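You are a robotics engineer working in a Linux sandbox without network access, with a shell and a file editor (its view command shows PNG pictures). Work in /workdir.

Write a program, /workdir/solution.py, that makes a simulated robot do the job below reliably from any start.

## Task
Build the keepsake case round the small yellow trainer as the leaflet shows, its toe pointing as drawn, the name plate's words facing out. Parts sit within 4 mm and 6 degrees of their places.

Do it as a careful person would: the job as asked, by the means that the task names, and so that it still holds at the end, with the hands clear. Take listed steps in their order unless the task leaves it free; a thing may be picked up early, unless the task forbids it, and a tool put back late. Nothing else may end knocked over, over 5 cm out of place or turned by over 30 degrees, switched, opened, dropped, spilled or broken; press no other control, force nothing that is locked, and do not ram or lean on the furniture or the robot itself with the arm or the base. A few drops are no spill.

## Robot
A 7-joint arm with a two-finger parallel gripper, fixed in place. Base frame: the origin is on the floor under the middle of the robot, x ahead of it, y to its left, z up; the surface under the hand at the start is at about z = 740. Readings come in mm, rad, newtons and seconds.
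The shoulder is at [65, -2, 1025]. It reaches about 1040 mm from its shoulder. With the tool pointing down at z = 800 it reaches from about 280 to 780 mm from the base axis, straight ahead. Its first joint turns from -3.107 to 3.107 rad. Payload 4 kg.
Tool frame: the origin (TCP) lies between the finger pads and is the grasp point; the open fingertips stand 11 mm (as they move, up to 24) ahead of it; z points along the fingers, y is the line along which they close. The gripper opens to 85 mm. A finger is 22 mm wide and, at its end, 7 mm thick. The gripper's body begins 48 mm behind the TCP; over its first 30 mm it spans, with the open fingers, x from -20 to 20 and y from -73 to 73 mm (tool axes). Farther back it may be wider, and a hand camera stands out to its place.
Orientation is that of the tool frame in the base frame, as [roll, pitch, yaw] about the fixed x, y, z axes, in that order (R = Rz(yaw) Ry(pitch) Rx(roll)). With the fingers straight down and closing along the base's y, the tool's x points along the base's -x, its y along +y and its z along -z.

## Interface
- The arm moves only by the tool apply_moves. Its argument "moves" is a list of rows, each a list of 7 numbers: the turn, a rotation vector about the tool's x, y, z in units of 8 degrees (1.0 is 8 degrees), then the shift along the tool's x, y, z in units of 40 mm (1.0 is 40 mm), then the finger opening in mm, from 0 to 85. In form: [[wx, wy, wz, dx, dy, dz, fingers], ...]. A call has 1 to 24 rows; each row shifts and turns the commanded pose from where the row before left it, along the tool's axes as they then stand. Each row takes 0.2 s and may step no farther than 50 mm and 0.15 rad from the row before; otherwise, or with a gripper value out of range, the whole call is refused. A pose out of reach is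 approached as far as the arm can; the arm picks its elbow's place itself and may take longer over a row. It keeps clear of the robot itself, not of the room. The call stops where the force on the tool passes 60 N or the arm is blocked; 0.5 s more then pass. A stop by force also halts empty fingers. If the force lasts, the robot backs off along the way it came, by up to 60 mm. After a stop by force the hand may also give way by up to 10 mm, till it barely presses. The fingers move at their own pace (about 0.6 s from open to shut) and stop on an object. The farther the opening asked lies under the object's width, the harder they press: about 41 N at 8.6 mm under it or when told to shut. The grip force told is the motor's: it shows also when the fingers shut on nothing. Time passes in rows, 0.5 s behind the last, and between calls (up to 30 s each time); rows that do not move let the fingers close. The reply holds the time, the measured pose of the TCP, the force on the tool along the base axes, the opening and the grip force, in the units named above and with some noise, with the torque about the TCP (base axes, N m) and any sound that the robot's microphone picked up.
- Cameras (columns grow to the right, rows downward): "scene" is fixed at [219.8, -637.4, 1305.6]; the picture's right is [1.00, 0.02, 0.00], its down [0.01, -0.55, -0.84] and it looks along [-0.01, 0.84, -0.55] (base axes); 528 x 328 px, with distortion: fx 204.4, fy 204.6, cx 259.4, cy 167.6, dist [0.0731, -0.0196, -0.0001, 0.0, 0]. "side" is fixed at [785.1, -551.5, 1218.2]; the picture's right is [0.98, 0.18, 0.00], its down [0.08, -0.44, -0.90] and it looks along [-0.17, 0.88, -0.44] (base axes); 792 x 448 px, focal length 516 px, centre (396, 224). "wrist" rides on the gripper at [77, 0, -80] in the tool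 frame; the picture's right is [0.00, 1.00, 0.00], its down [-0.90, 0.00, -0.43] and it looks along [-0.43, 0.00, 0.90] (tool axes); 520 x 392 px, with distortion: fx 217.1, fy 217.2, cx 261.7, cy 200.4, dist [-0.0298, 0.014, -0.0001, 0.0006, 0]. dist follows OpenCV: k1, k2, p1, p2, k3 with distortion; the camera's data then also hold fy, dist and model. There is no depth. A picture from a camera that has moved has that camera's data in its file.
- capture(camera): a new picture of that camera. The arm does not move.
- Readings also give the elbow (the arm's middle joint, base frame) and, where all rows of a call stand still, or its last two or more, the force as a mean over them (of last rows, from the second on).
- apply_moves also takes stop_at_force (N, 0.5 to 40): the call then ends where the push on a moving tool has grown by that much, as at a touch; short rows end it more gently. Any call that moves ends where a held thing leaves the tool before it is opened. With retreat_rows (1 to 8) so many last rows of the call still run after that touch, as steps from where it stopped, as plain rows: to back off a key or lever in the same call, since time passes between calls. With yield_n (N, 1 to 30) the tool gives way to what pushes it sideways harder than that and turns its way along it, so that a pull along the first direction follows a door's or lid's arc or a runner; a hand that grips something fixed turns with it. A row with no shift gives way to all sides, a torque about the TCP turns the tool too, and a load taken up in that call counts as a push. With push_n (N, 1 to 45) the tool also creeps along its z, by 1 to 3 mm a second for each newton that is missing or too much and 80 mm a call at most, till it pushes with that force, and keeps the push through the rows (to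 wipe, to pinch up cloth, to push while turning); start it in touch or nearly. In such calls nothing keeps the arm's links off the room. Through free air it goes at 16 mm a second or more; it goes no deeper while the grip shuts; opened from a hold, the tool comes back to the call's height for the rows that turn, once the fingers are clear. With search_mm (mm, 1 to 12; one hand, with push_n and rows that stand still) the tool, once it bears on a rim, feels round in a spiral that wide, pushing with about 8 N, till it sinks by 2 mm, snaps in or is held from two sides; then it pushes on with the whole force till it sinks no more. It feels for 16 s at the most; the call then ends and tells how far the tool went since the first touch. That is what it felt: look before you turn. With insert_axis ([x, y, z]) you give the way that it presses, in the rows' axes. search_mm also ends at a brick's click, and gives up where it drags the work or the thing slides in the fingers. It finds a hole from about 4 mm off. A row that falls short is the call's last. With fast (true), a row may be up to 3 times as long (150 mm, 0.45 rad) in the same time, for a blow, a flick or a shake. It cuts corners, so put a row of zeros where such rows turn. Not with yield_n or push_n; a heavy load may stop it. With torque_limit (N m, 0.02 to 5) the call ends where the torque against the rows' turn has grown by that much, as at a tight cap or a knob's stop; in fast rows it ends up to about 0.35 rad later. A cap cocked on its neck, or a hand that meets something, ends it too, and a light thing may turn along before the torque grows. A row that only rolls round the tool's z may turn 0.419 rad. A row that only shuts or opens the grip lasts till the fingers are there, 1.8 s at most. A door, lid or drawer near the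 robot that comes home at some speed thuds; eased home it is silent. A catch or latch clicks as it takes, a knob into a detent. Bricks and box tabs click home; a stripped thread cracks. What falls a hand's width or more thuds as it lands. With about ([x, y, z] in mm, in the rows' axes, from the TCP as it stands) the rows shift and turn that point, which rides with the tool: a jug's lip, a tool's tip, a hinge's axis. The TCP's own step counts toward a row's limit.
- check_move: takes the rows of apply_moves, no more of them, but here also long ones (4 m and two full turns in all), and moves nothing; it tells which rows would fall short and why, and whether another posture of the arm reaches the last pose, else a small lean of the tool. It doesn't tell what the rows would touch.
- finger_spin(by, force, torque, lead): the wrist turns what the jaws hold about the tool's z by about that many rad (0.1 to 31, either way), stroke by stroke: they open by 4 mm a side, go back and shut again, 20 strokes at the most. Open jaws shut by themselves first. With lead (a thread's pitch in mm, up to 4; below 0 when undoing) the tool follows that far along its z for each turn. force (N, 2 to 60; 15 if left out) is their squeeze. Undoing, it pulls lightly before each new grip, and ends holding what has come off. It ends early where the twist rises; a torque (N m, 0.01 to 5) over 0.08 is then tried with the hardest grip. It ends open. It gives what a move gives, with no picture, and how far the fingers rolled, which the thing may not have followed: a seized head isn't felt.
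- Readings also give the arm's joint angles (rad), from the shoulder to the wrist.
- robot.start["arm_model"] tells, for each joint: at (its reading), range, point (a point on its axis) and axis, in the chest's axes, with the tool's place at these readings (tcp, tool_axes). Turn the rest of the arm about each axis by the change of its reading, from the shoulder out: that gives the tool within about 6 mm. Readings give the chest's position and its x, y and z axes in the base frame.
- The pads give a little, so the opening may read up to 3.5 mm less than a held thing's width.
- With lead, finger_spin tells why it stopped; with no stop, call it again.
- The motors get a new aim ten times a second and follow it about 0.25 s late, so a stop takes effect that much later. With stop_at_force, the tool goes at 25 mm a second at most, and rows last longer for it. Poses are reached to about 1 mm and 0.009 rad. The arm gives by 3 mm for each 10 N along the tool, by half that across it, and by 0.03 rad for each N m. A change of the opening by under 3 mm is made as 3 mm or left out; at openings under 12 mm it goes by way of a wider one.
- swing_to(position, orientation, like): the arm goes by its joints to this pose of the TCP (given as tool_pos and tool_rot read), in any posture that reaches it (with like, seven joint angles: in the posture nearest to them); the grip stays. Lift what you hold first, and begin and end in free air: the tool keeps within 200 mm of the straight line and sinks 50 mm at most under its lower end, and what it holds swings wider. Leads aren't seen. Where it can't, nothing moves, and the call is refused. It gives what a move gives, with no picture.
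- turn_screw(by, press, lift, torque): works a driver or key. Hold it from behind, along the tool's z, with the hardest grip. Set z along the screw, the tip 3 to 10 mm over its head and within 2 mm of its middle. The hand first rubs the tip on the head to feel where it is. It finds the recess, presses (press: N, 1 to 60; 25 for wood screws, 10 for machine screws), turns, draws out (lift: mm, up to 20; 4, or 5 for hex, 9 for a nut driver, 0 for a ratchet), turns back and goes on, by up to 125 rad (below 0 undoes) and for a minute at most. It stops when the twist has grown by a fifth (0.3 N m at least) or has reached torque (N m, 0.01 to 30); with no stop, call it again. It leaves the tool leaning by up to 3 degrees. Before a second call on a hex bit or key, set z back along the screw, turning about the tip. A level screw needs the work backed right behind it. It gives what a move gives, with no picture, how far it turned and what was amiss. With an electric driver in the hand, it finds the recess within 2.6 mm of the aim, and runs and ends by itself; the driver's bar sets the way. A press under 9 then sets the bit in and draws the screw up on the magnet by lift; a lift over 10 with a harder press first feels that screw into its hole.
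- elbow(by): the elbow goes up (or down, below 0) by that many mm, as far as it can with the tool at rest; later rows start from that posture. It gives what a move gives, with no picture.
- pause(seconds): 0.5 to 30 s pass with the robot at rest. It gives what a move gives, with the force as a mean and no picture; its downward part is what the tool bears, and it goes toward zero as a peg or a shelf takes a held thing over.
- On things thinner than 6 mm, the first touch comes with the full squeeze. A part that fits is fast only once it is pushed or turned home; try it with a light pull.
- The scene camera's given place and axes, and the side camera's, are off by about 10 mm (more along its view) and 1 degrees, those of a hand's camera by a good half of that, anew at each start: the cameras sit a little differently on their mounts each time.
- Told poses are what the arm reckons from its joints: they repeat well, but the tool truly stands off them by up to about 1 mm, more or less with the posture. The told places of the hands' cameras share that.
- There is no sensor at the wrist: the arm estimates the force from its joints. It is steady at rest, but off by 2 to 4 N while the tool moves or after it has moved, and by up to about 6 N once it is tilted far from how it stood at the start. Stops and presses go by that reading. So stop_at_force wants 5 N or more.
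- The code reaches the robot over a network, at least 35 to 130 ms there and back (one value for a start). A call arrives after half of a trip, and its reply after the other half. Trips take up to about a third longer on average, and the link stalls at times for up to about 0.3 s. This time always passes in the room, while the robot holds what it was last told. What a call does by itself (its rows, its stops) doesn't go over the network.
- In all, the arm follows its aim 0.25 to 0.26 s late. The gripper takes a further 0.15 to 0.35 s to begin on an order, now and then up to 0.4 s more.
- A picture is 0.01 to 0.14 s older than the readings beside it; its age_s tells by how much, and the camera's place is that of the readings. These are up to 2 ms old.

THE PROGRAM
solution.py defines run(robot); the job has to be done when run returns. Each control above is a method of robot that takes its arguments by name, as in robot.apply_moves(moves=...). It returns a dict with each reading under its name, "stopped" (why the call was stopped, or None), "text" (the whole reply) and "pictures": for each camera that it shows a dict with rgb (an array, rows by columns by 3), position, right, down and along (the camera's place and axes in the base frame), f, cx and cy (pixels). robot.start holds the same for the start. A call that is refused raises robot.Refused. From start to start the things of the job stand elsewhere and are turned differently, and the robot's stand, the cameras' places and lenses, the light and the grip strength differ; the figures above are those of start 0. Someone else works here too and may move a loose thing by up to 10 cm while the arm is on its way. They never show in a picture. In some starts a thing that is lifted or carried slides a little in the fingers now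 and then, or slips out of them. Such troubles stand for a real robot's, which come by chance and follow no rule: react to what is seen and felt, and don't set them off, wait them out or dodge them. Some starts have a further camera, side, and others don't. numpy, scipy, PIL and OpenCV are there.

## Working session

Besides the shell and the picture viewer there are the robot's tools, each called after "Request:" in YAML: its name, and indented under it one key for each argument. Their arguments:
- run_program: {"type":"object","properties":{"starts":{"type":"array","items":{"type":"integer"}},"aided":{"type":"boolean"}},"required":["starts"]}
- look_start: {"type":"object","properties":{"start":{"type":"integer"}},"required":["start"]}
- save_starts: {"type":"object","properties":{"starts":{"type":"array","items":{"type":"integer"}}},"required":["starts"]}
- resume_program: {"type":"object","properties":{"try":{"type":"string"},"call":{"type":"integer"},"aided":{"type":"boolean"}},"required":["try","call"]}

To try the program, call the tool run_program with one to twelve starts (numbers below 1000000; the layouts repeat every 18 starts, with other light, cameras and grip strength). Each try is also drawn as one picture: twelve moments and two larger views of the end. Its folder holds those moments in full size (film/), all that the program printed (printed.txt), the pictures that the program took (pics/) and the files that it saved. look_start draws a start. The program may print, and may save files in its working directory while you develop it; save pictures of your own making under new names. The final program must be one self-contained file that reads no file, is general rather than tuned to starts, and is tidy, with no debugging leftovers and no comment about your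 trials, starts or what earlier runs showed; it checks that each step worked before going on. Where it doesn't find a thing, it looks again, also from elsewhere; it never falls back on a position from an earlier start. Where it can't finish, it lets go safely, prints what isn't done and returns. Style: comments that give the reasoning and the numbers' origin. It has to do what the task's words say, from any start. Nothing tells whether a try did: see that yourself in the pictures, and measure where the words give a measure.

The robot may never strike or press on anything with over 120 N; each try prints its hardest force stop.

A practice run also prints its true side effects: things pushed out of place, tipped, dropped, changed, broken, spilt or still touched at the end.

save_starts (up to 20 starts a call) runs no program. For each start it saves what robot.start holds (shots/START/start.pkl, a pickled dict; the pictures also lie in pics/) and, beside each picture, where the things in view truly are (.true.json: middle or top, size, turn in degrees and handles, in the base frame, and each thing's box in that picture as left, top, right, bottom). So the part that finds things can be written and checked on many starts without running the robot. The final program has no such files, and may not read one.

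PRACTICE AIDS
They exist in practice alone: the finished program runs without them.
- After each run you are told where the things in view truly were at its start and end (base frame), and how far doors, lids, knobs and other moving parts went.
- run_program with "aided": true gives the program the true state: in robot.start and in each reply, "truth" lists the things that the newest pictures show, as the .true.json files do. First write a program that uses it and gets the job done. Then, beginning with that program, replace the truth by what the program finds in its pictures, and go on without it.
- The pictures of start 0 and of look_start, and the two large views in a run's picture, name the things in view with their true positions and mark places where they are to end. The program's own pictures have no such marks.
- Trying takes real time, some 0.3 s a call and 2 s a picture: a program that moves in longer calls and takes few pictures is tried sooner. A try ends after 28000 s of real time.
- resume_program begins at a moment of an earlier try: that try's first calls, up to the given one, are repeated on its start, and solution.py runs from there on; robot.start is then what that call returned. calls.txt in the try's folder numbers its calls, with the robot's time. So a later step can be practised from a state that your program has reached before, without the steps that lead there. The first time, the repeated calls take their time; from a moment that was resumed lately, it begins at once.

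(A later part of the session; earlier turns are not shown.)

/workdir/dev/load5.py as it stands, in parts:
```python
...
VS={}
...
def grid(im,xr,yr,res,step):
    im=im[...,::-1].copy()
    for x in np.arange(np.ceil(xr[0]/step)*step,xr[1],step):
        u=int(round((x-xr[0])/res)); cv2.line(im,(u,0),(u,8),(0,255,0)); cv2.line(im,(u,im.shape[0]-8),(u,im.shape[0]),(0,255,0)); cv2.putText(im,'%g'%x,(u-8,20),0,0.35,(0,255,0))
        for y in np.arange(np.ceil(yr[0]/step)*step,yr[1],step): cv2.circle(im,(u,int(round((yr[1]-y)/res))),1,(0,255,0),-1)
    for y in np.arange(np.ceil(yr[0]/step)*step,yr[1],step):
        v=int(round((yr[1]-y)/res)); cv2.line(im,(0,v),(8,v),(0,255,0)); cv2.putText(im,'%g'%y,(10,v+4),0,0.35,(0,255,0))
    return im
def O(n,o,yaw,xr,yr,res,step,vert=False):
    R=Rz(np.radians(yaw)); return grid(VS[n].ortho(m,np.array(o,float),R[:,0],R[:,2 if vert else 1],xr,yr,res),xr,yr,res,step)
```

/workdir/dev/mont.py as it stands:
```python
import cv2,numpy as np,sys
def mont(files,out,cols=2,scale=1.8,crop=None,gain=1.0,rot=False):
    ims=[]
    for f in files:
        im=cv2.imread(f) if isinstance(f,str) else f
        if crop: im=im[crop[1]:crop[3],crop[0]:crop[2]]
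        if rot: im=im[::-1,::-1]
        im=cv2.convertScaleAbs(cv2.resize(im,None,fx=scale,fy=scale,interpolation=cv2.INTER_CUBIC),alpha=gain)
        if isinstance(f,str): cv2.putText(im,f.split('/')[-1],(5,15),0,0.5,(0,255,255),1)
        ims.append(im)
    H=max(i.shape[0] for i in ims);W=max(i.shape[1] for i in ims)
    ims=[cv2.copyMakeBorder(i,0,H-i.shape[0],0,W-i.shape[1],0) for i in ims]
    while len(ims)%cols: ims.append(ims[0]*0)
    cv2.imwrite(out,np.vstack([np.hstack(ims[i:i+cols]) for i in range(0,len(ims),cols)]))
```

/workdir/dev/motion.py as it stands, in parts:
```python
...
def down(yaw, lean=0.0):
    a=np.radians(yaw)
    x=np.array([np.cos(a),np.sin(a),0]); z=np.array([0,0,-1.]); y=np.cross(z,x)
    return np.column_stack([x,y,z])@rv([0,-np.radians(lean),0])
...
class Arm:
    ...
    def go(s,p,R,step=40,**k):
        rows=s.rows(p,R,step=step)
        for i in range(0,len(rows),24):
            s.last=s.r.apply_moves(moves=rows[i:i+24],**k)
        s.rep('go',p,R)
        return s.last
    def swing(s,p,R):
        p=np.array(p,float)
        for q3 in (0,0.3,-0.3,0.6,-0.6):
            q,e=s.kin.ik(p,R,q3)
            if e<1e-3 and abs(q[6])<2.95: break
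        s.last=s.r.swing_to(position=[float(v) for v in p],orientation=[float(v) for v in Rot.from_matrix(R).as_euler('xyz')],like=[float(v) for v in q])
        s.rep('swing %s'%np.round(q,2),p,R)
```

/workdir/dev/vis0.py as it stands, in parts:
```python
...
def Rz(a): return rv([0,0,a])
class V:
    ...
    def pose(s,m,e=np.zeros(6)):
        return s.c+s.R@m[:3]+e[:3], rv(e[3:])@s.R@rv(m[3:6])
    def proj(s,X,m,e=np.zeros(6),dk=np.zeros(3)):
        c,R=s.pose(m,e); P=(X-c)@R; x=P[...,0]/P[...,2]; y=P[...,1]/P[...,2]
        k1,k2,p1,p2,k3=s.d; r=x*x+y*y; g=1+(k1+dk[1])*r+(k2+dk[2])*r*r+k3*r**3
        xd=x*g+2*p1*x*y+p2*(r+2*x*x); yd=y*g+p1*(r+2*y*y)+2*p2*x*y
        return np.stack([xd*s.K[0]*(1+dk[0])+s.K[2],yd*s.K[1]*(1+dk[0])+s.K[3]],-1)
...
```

View /workdir/pics/a.png

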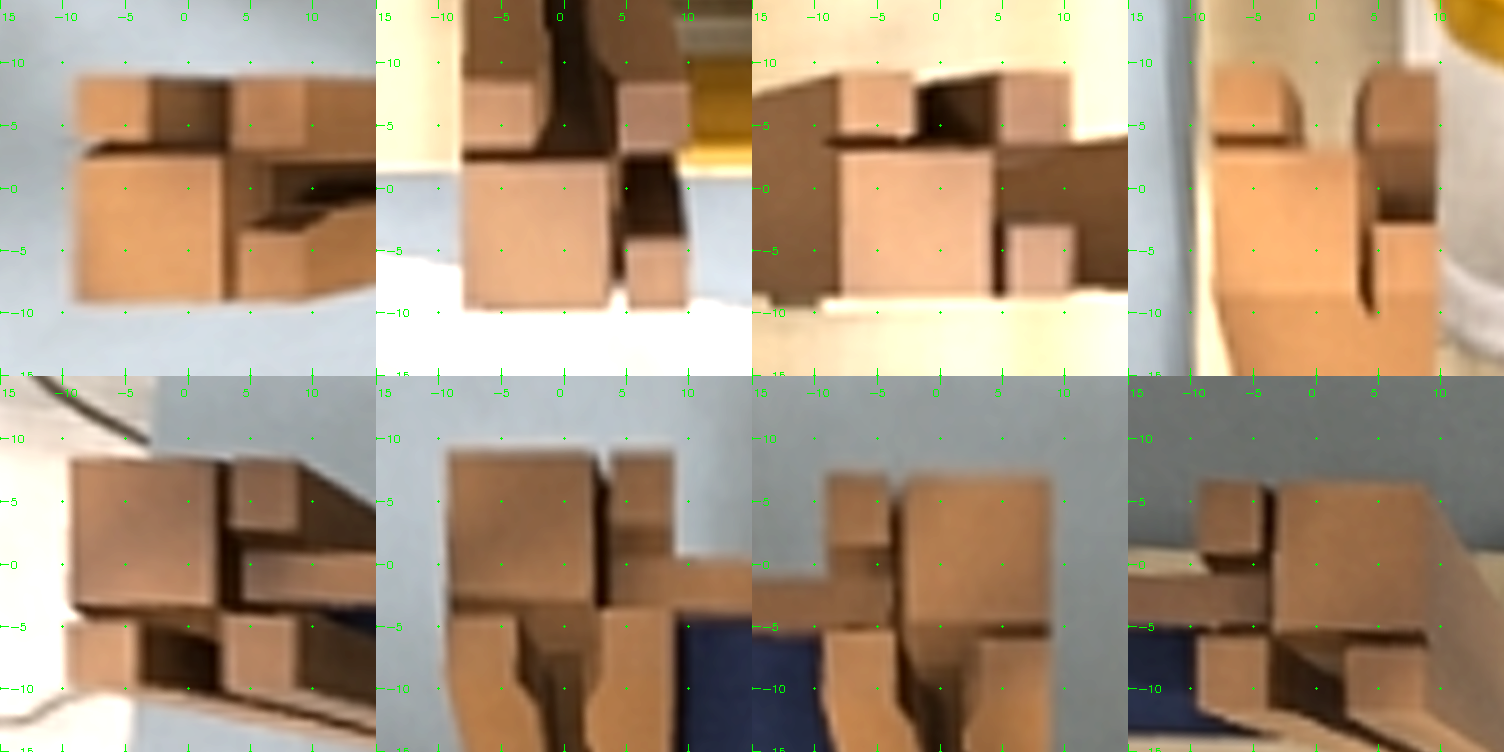

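View /workdir/pics/b.png

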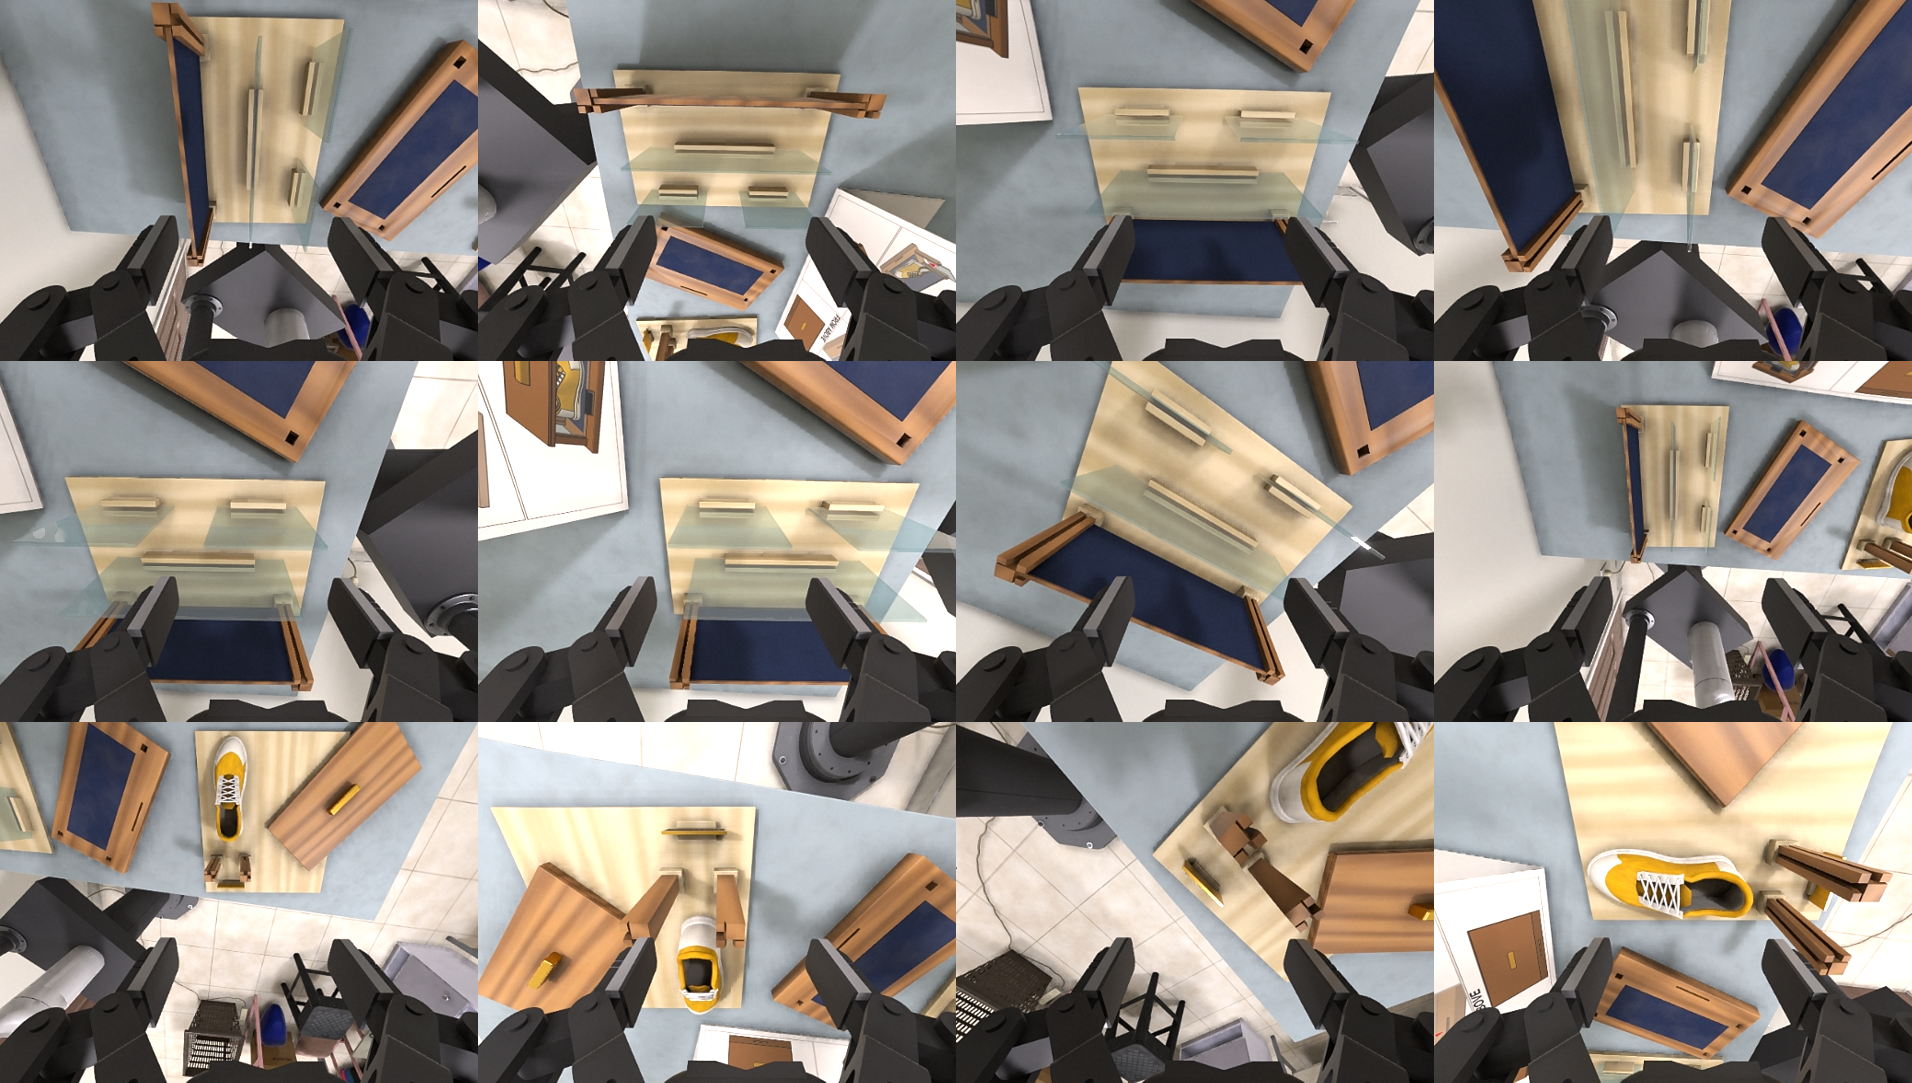

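```bash
cd /workdir; cat > dev/t.py <<'EOF'
from load5 import *
c=[281,400]; 
ims=[O('rack0',c+[767],49,(-150,150),(-105,105),0.33,10),O('rack2',c+[767],49,(-150,150),(-105,105),0.33,10)]
c=[672,-8]
ims+=[O('board4',c+[765],-37,(-140,10),(-160,-55),0.165,10),O('board7',[646,81,755],53,(-100,100),(-70,70),0.22,10)]
mont(ims,'pics/a.png',cols=2,scale=1,gain=1.2)
im=cv2.imread('shots/7/pics/000_side.png')[265:345,415:555]
l3=cv2.imread('runs/003_start1/posts_side.png')[130:230,295:455][::-1,::-1]
im2=cv2.imread('shots/8/pics/000_side.png')[235:305,430:550]
mont([im,l3.copy(),im2],'pics/b.png',cols=3,scale=4,gain=1.3)
EOF
python3 dev/t.py
```

```text
(no output)
```

View /workdir/pics/a.png

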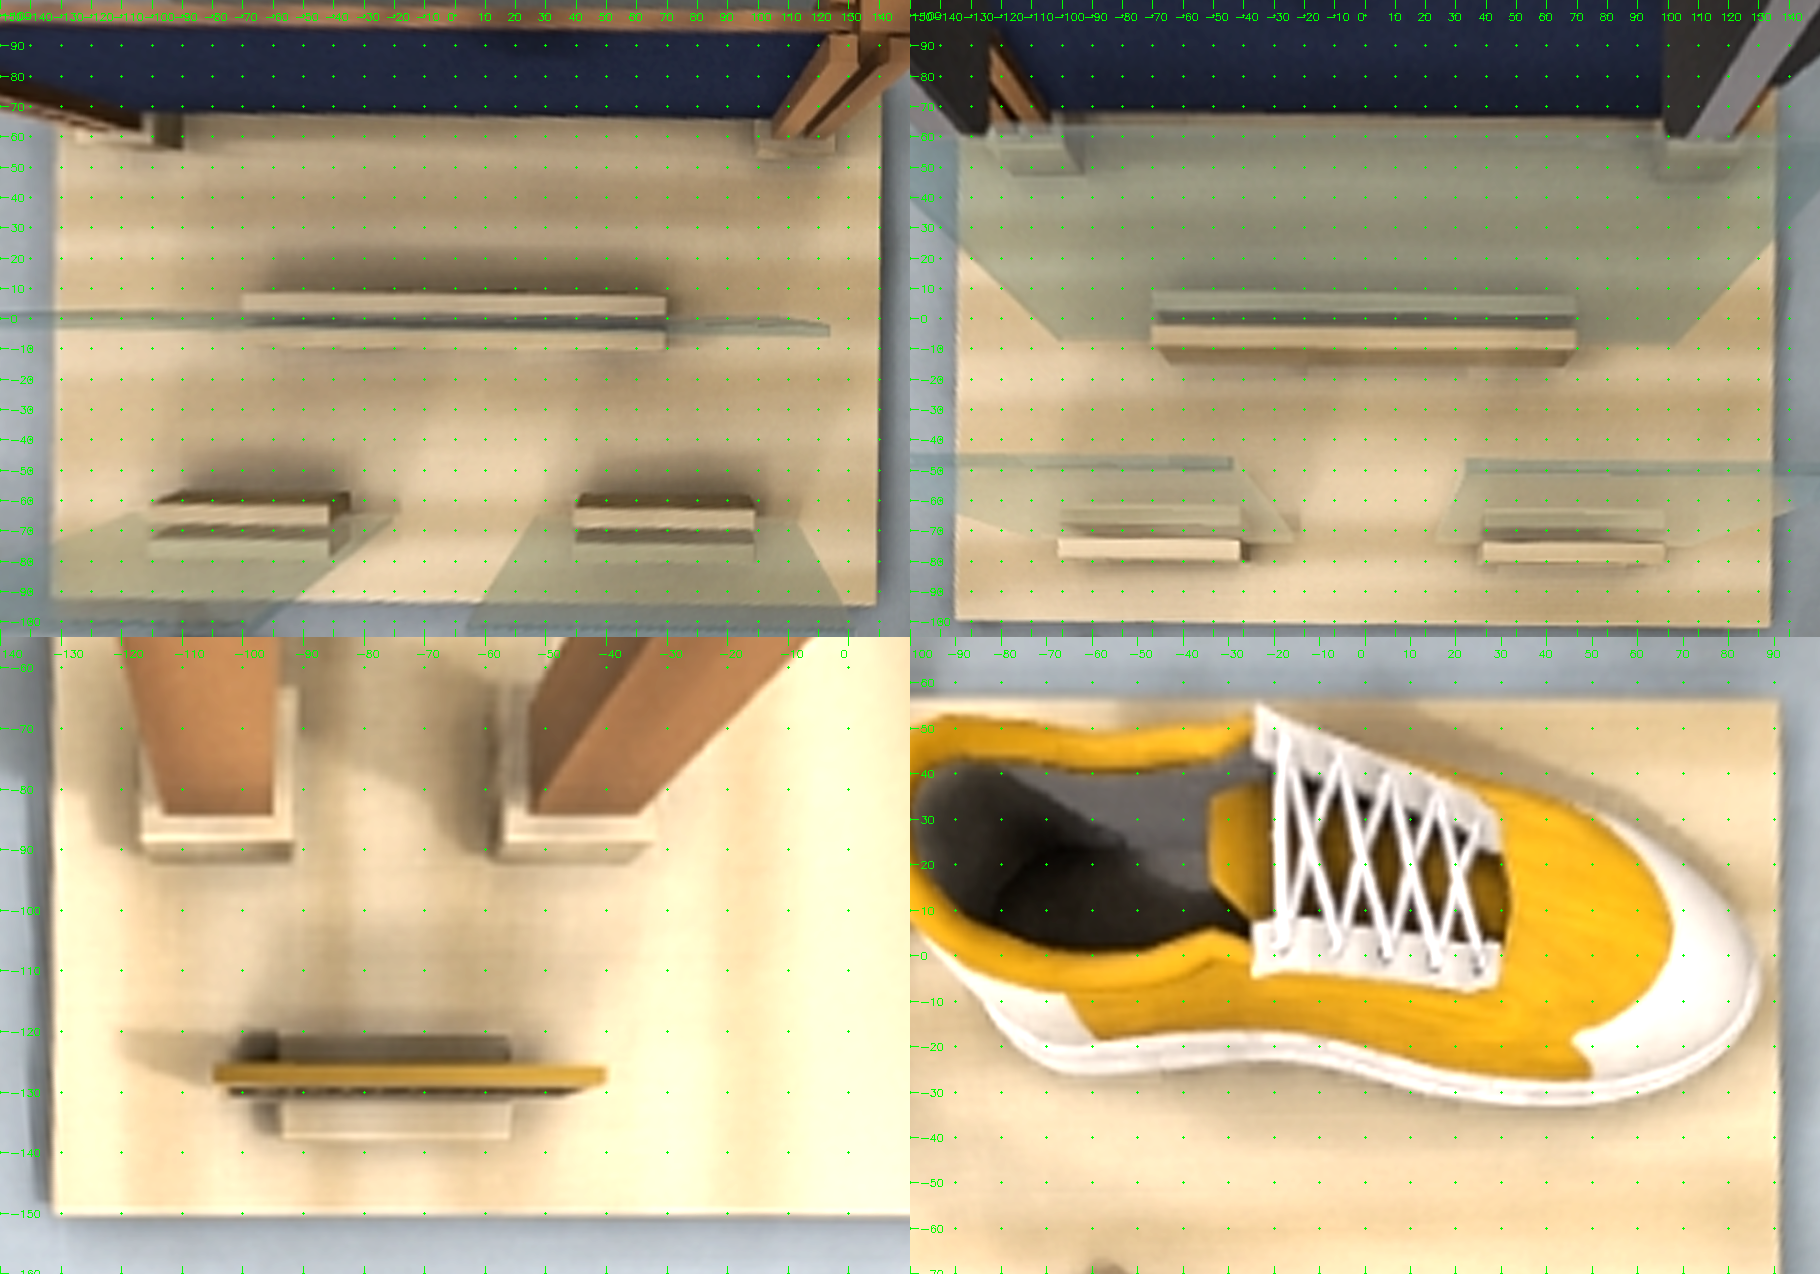

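View /workdir/pics/b.png

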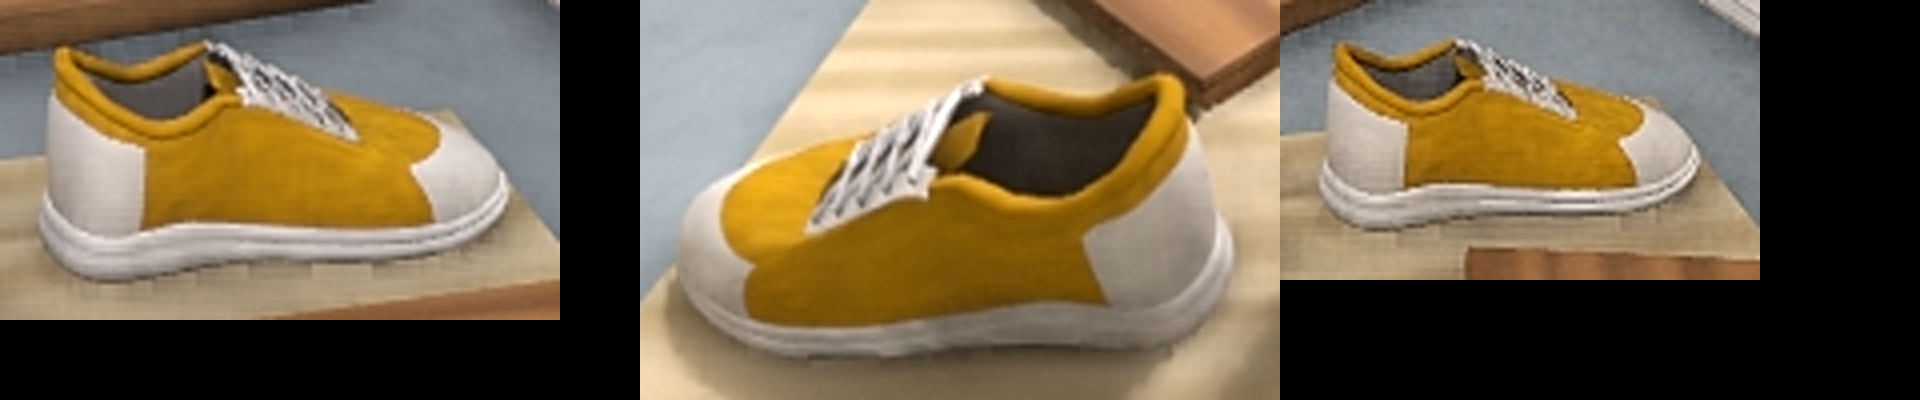

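```bash
cd /workdir; cat dev/motion.py > solution.py; cat >> solution.py <<'EOF'
def run(robot):
    a=Arm(robot); rep=a.rep; a.rep=lambda *k:None
    log={}
    def shot(name,cam='wrist'):
        a.last=robot.pause(seconds=0.5)
        r=robot.capture(camera=cam); r['last']=a.last; log[name]=r
        cv2.imwrite(name+'.png',r['pictures'][cam]['rgb'][...,::-1])
        return r
    def at(p,h,lean=0):
        p=np.array(p,float)
        if a.p[2]<950: a.go([*a.p[:2],960],a.R)
        a.swing([*p[:2],max(p[2],960)],down(h,lean))
        if p[2]<960: a.go(p,down(h,lean))
    c=np.array([646,81,749.]); y=np.radians(53); ex=np.array([np.cos(y),np.sin(y),0]); ey=np.array([-ex[1],ex[0],0]); ez=np.array([0,0,1.])
    at(c-ex*70+ez*220,53+90)
    out=[]
    def yaw(r): 
        v=r['pictures']['wrist']; return v
    for name,row in (('wz',[0,0,0.06/8,0,0,0]),('wx',[0.06/8,0,0,0,0,0]),('dx',[0,0,0,0.15/40,0,0]),('dy',[0,0,0,0,0.15/40,0])):
        p0,R0=a.p,a.R; seq=[]
        for s in [1]*7+[-1]*10+[1]*3:
            a.last=robot.apply_moves(moves=[[s*v for v in row]+[85]])
            e=np.r_[np.degrees(Rot.from_matrix(R0.T@a.R).as_rotvec()),R0.T@(a.p-p0)]; seq.append(e)
        out.append(np.array(seq))
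    pickle.dump(out,open('hyst.pkl','wb'))
    for i,(u,v,z,h) in enumerate([(0,0,170,90),(0,-77,170,90),(-77,0,170,0),(0,0,170,0),(40,0,140,0),(0,30,140,90),(0,-30,150,-90),(-40,-10,150,-90),(0,77,150,-90),(30,0,140,-45),(30,0,140,45),(-30,0,160,135)]):
        at(c+ex*u+ey*v+ez*z,53+h); shot(f'shoe{i}')
    R=down(53+90); g=c-ex*77+ez*68
    at(g+ez*60,53+90); a.grip=30; a.go(g+ez*60,R); a.go(g,R,step=5,stop_at_force=8); print(a.last['text'][:200]); shot('shoe_open'); shot('shoe_open_s','side')
    a.grip=0; a.last=robot.apply_moves(moves=[[0,0,0,0,0,0,0]]); print(a.last['text'][:200])
    r=shot('shoe_grip'); print([t for t in r['truth'] if 'trainer' in t['name']])
    a.go(g+ez*100,R,step=8); r=shot('shoe_up'); print(a.last['text'][:200]); print([t for t in r['truth'] if 'trainer' in t['name']]); shot('shoe_up_s','side')
    a.go(g+ez*1,R,step=8); a.grip=30; a.last=robot.apply_moves(moves=[[0,0,0,0,0,0,30]]); a.go(g+ez*100,R,step=8)
    pickle.dump(log,open('log.pkl','wb'))
EOF
```

```text
(no output)
```

Request:
run_program:
  starts: [1]
  aided: true

```text
start 1: the program ran to its end; ended at 201 s after 160 calls; force stops 0; side effects: none; picture: runs/008_start1/film.png
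truly, at the start (base frame, mm): oak case base middle [448.0, 219.0, 750.0], turned 22.0 degrees; case back wall middle [228.0, 447.0, 809.0], turned 49.0 degrees; grooved post middle [543.0, -5.0, 809.0], turned -37.0 degrees; grooved post middle [591.0, -41.0, 809.0], turned -37.0 degrees; small yellow trainer middle [646.0, 81.0, 785.0], turned 53.0 degrees; short pane middle [286.0, 303.0, 799.0], turned 49.0 degrees; short pane middle [378.0, 408.0, 799.0], turned 49.0 degrees; long pane middle [279.0, 402.0, 799.0], turned 49.0 degrees; name plate middle [535.0, -65.0, 764.0], turned -37.0 degrees; oak case lid middle [805.0, -52.0, 767.0], turned 11.0 degrees; pane rack middle [281.0, 400.0, 753.0], turned -41.0 degrees; leaflet middle [665.0, 410.0, 873.0], turned -47.0 degrees; case lid board middle [672.0, -8.0, 752.0], turned -37.0 degrees
truly, at the end (base frame, mm): oak case base middle [448.0, 219.0, 750.0], turned 22.0 degrees; case back wall middle [228.0, 447.0, 809.0], turned 49.0 degrees; grooved post middle [543.0, -5.0, 809.0], turned -37.0 degrees; grooved post middle [591.0, -41.0, 809.0], turned -37.0 degrees; small yellow trainer middle [652.0, 80.0, 785.0], turned 49.0 degrees; short pane middle [286.0, 303.0, 799.0], turned 49.0 degrees; short pane middle [378.0, 408.0, 799.0], turned 49.0 degrees; long pane middle [279.0, 402.0, 799.0], turned 49.0 degrees; name plate middle [535.0, -65.0, 764.0], turned -37.0 degrees; oak case lid middle [805.0, -52.0, 767.0], turned 11.0 degrees; case lid board middle [672.0, -8.0, 752.0], turned -37.0 degrees; leaflet middle [665.0, 410.0, 873.0], turned -47.0 degrees
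clock: 182.3
tool_pos: [598.9, 19.0, 817.2]
tool_rot: [3.142, -0.004, 2.492]
wrist_force: [1.0, -1.9, -0.4]
ft_torque: [0.37, -0.06, -0.12]
finger_gap: 29.6
finger_force: 0.0
joint angles: [0.016, 0.7
clock: 186.3
tool_pos: [599.0, 19.0, 817.2]
tool_rot: [-3.14, -0.004, 2.492]
wrist_force: [0.8, -2.0, 0.3]
mean force: [0.99, -1.96, -0.07]
ft_torque: [0.3, 0.03, -0.06]
finger_gap: 7.0
finger_force: 
[{'name': 'small yellow trainer', 'centre': [647.0, 80.0, 794.0], 'size': [168.0, 63.0, 73.0], 'yaw': 52.0, 'tilt': 7, 'foot_top_z': [748.0, 841.0]}]
clock: 192.0
tool_pos: [599.8, 20.2, 917.6]
tool_rot: [-3.141, 0.005, 2.494]
wrist_force: [1.0, -0.8, -1.3]
mean force: [0.94, -0.86, -1.35]
ft_torque: [0.11, 0.05, -0.19]
finger_gap: 7.0
finger_force
[{'name': 'small yellow trainer', 'centre': [648.0, 81.0, 895.0], 'size': [168.0, 63.0, 73.0], 'yaw': 52.0, 'tilt': 7, 'foot_top_z': [848.0, 942.0]}]
```

```bash
cd /workdir; python3 -c "
import sys,pickle; sys.path.append('dev')
from mont import *
np.set_printoptions(precision=2,suppress=True,linewidth=200)
d='runs/008_start1/'
for o,k in zip(pickle.load(open(d+'hyst.pkl','rb')),(2,0,3,4)): print(o[:,k]); print('  others',abs(np.delete(o,k,1)).max(0))
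mont([d+n+'.png' for n in 'shoe_open shoe_grip shoe_up'.split()]+[cv2.resize(cv2.imread(d+n+'.png')[100:330,300:520],None,fx=1.7,fy=1.7) for n in ('shoe_open_s','shoe_up_s')],'pics/a.png',gain=1.3,scale=1.0,cols=3)
"
```

```text
[-0.11 -0.11 -0.11 -0.11  0.34  0.34  0.34  0.34  0.34  0.34  0.34  0.34 -0.17 -0.17 -0.17 -0.17 -0.17 -0.17 -0.17 -0.17]
  others [0.   0.12 0.74 0.38 0.4 ]
[ 0.    0.    0.35  0.35  0.35  0.35  0.35  0.35  0.35  0.35  0.35  0.35  0.35 -0.   -0.   -0.   -0.   -0.   -0.   -0.  ]
  others [0.23 0.11 0.18 0.24 0.1 ]
[0. 0. 0. 0. 0. 0. 0. 0. 0. 0. 0. 0. 0. 0. 0. 0. 0. 0. 0. 0.]
  others [0. 0. 0. 0. 0.]
[0. 0. 0. 0. 0. 0. 0. 0. 0. 0. 0. 0. 0. 0. 0. 0. 0. 0. 0. 0.]
  others [0. 0. 0. 0. 0.]
```

View /workdir/pics/a.png

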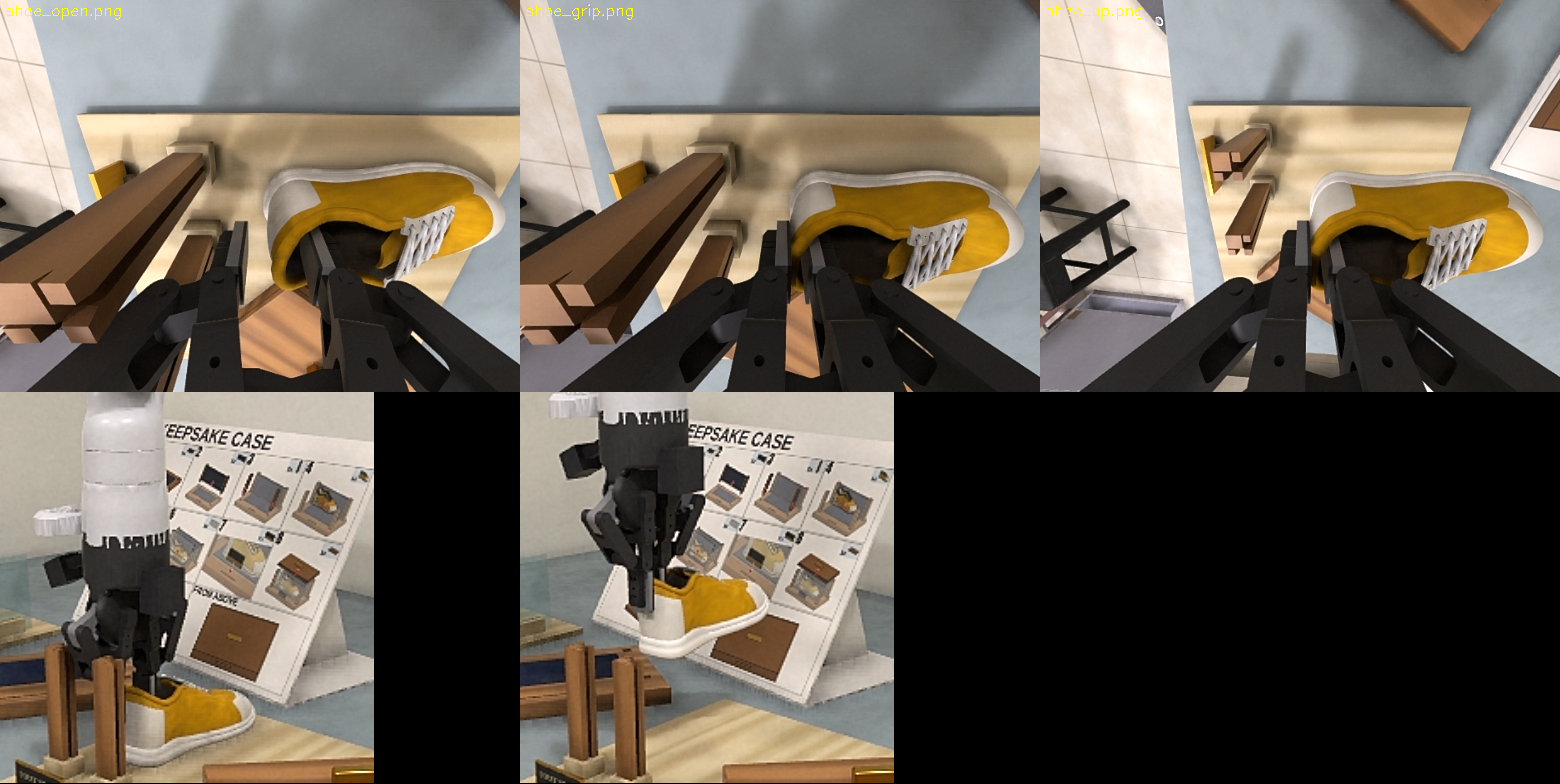

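```bash
cd /workdir; cat > dev/shoe3d.py <<'EOF'
from load5 import *
log=pickle.load(open('runs/008_start1/log.pkl','rb'))
vs=[V(log[f'shoe{i}']['pictures']['wrist']) for i in range(12)]+[VS[f'board{i}'] for i in (7,8,9,2,4)]+[V(log['shoe_open']['pictures']['wrist'])]
o=np.array([646,81,749.]); R=Rz(np.radians(53))
g=np.stack(np.meshgrid(np.arange(-86,86,1.),np.arange(-34,35,1.),np.arange(5,76,1.),indexing='ij'),-1).reshape(-1,3)
X=g@R.T+o; cnt=np.zeros(len(X)); ims=[]
for v in vs:
    im=cv2.resize(v.rgb,None,fx=3,fy=3,interpolation=cv2.INTER_CUBIC).astype(np.float32)
    sat=(im[...,0]-im[...,2])/(im[...,0]+1)
    yel=((sat>0.45)&(im[...,1]>0.6*im[...,0])).astype(np.uint8)
    strong=((sat>0.8)&(im[...,0]>60)).astype(np.uint8); wh=((sat<0.17)&(sat>-0.03)&(im[...,0]>90)).astype(np.uint8)
    e=(cv2.morphologyEx(yel,cv2.MORPH_GRADIENT,np.ones((2,2)))>0)&(cv2.dilate(strong,np.ones((11,11)))>0)&(cv2.dilate(wh,np.ones((11,11)))>0)
    dt=cv2.distanceTransform((~e).astype(np.uint8),cv2.DIST_L2,5)/3
    uv=v.proj(X,m)*3+1.5
    cnt+=np.exp(-(map_coordinates(dt,[uv[:,1],uv[:,0]],order=1,cval=9)/1.0)**2)
C=cnt.reshape(172,69,71)
pickle.dump(C,open('dev/shoeC.pkl','wb'))
def show(A,xr,yr):
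    im=cv2.resize(np.clip((A.T[::-1]-3)*28,0,255).astype(np.uint8),None,fx=6,fy=6,interpolation=cv2.INTER_NEAREST)
    return grid(np.dstack([im]*3),(xr[0]-.5,xr[1]+.5),(yr[0]-.5,yr[1]+.5),1/6,10)
mont([show(C.max(2),(-86,85),(-34,34)),show(C[:,34:].max(1),(-86,85),(5,75)),show(C[:,:34].max(1),(-86,85),(5,75))],'pics/a.png',cols=1,scale=1)
EOF
python3 dev/shoe3d.py
```

```text
(no output)
```

View /workdir/pics/a.png

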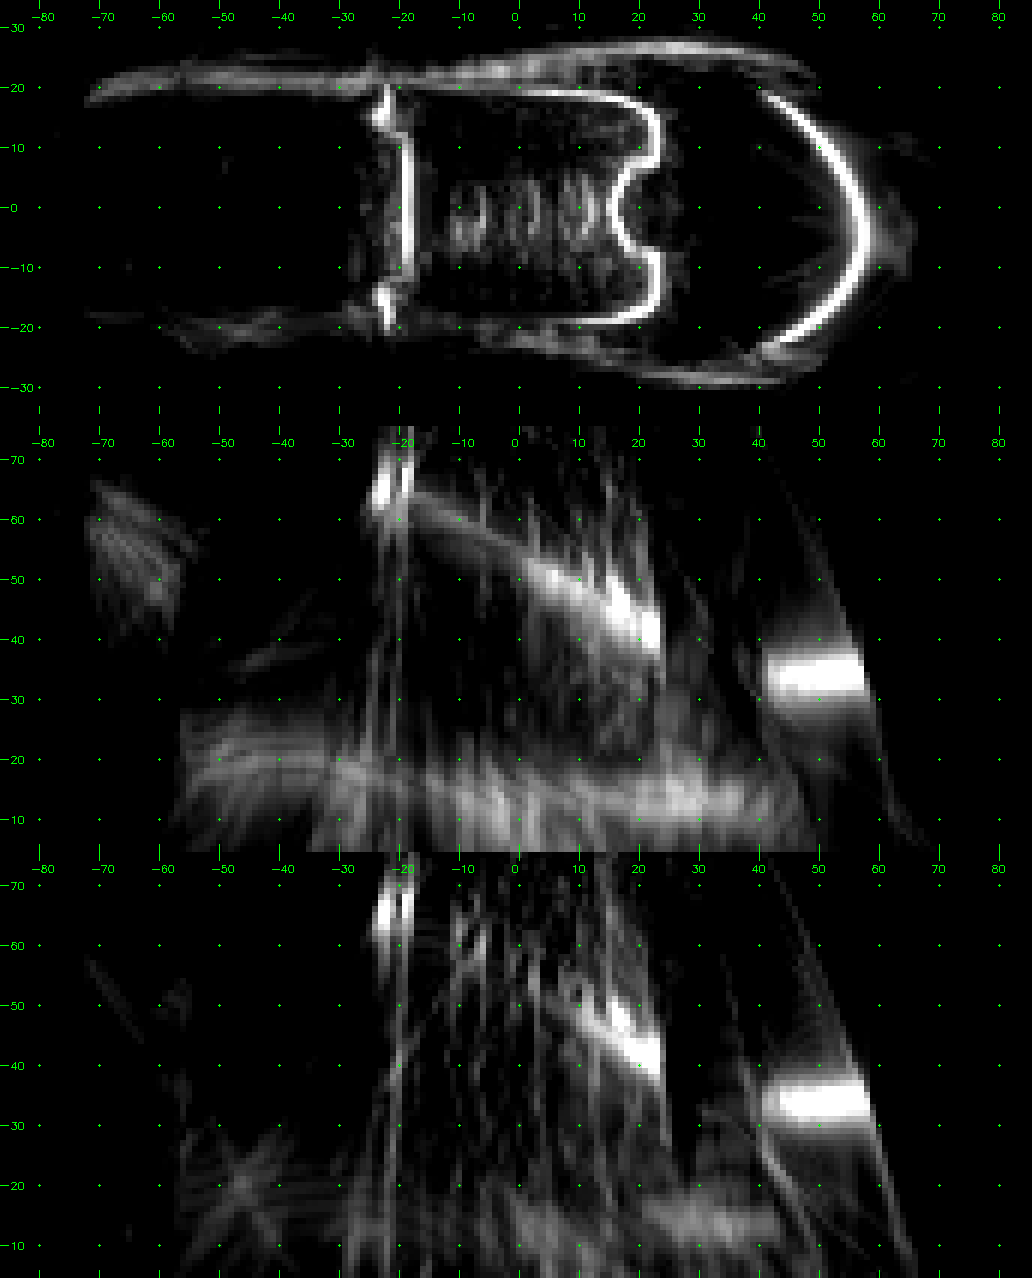

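```bash
cd /workdir
cat dev/motion.py > solution.py; cat >> solution.py <<'EOF'
def run(robot):
    a=Arm(robot); a.rep=lambda *k:None
    log={}; T={}
    def note(r):
        for t in r['truth']:
            T.setdefault(t['name'],[])
            if not any(np.linalg.norm(np.subtract(t['centre'],u['centre']))<20 for u in T[t['name']]): T[t['name']].append(t)
    def shot(name):
        r=robot.capture(camera='wrist'); r['last']=a.last; log[name]=r; note(r)
    def at(p,h,lean=0):
        p=np.array(p,float)
        if a.p[2]<950 and np.linalg.norm(p[:2]-a.p[:2])>30: a.go([*a.p[:2],980],a.R)
        try:
            a.swing([*p[:2],max(p[2],960)],down(h,lean))
        except robot.Refused as e:
            print('refused',p,h,lean,e); return
        if p[2]<960: a.go(p,down(h,lean))
        a.last=robot.apply_moves(moves=[[0,0,0,0,0,0,85]])
    def fr(t):
        y=np.radians(t['yaw']); return np.array(t['centre']),np.array([np.cos(y),np.sin(y),0]),np.array([-np.sin(y),np.cos(y),0]),np.array([0,0,1.])
    note(robot.start)
    for az in (70,45,20,-5):
        r=np.radians(az); at([400*np.cos(r),400*np.sin(r),1130],az,-35); shot(f'survey{az}')
    b=T['oak case base'][-1]; c,ex,ey,ez=fr(b); az=np.degrees(np.arctan2(c[1],c[0]-60))
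    for i,(z,h) in enumerate(((1020,-135),(910,-135),(910,-45),(910,45),(910,135),(1020,45))):
        at([c[0],c[1],z],az+h); shot(f'cal{i}')
    w=T['case back wall'][-1]; c,ex,ey,ez=fr(w); hw=w['yaw']
    for i,(u,v,z,h) in enumerate([(0,-70,200,0),(0,-60,150,90),(0,-100,130,-90),(0,0,110,0),(0,-70,110,0),(-70,-140,110,0)]):
        at(c+ex*u+ey*v+ez*z,hw+h); shot(f'rack{i}')
    n=T['name plate'][-1]; c,ex,ey,ez=fr(n); hp=n['yaw']
    for i,(u,v,z,h) in enumerate([(30,100,280,90),(0,53,150,45),(0,0,150,-90),(0,183,170,0)]):
        at(c+ex*u+ey*v+ez*z,hp+h); shot(f'board{i}')
    l=T['oak case lid'][-1]; c,ex,ey,ez=fr(l); az=np.arctan2(c[1],c[0]-60)
    at(c-100*np.array([np.cos(az),np.sin(az),0])+ez*200,np.degrees(az),-45); shot('lid0')
    pickle.dump(log,open('log.pkl','wb'))
    print({k:len(v) for k,v in T.items() if len(v)!=1})
EOF
```

```text
(no output)
```

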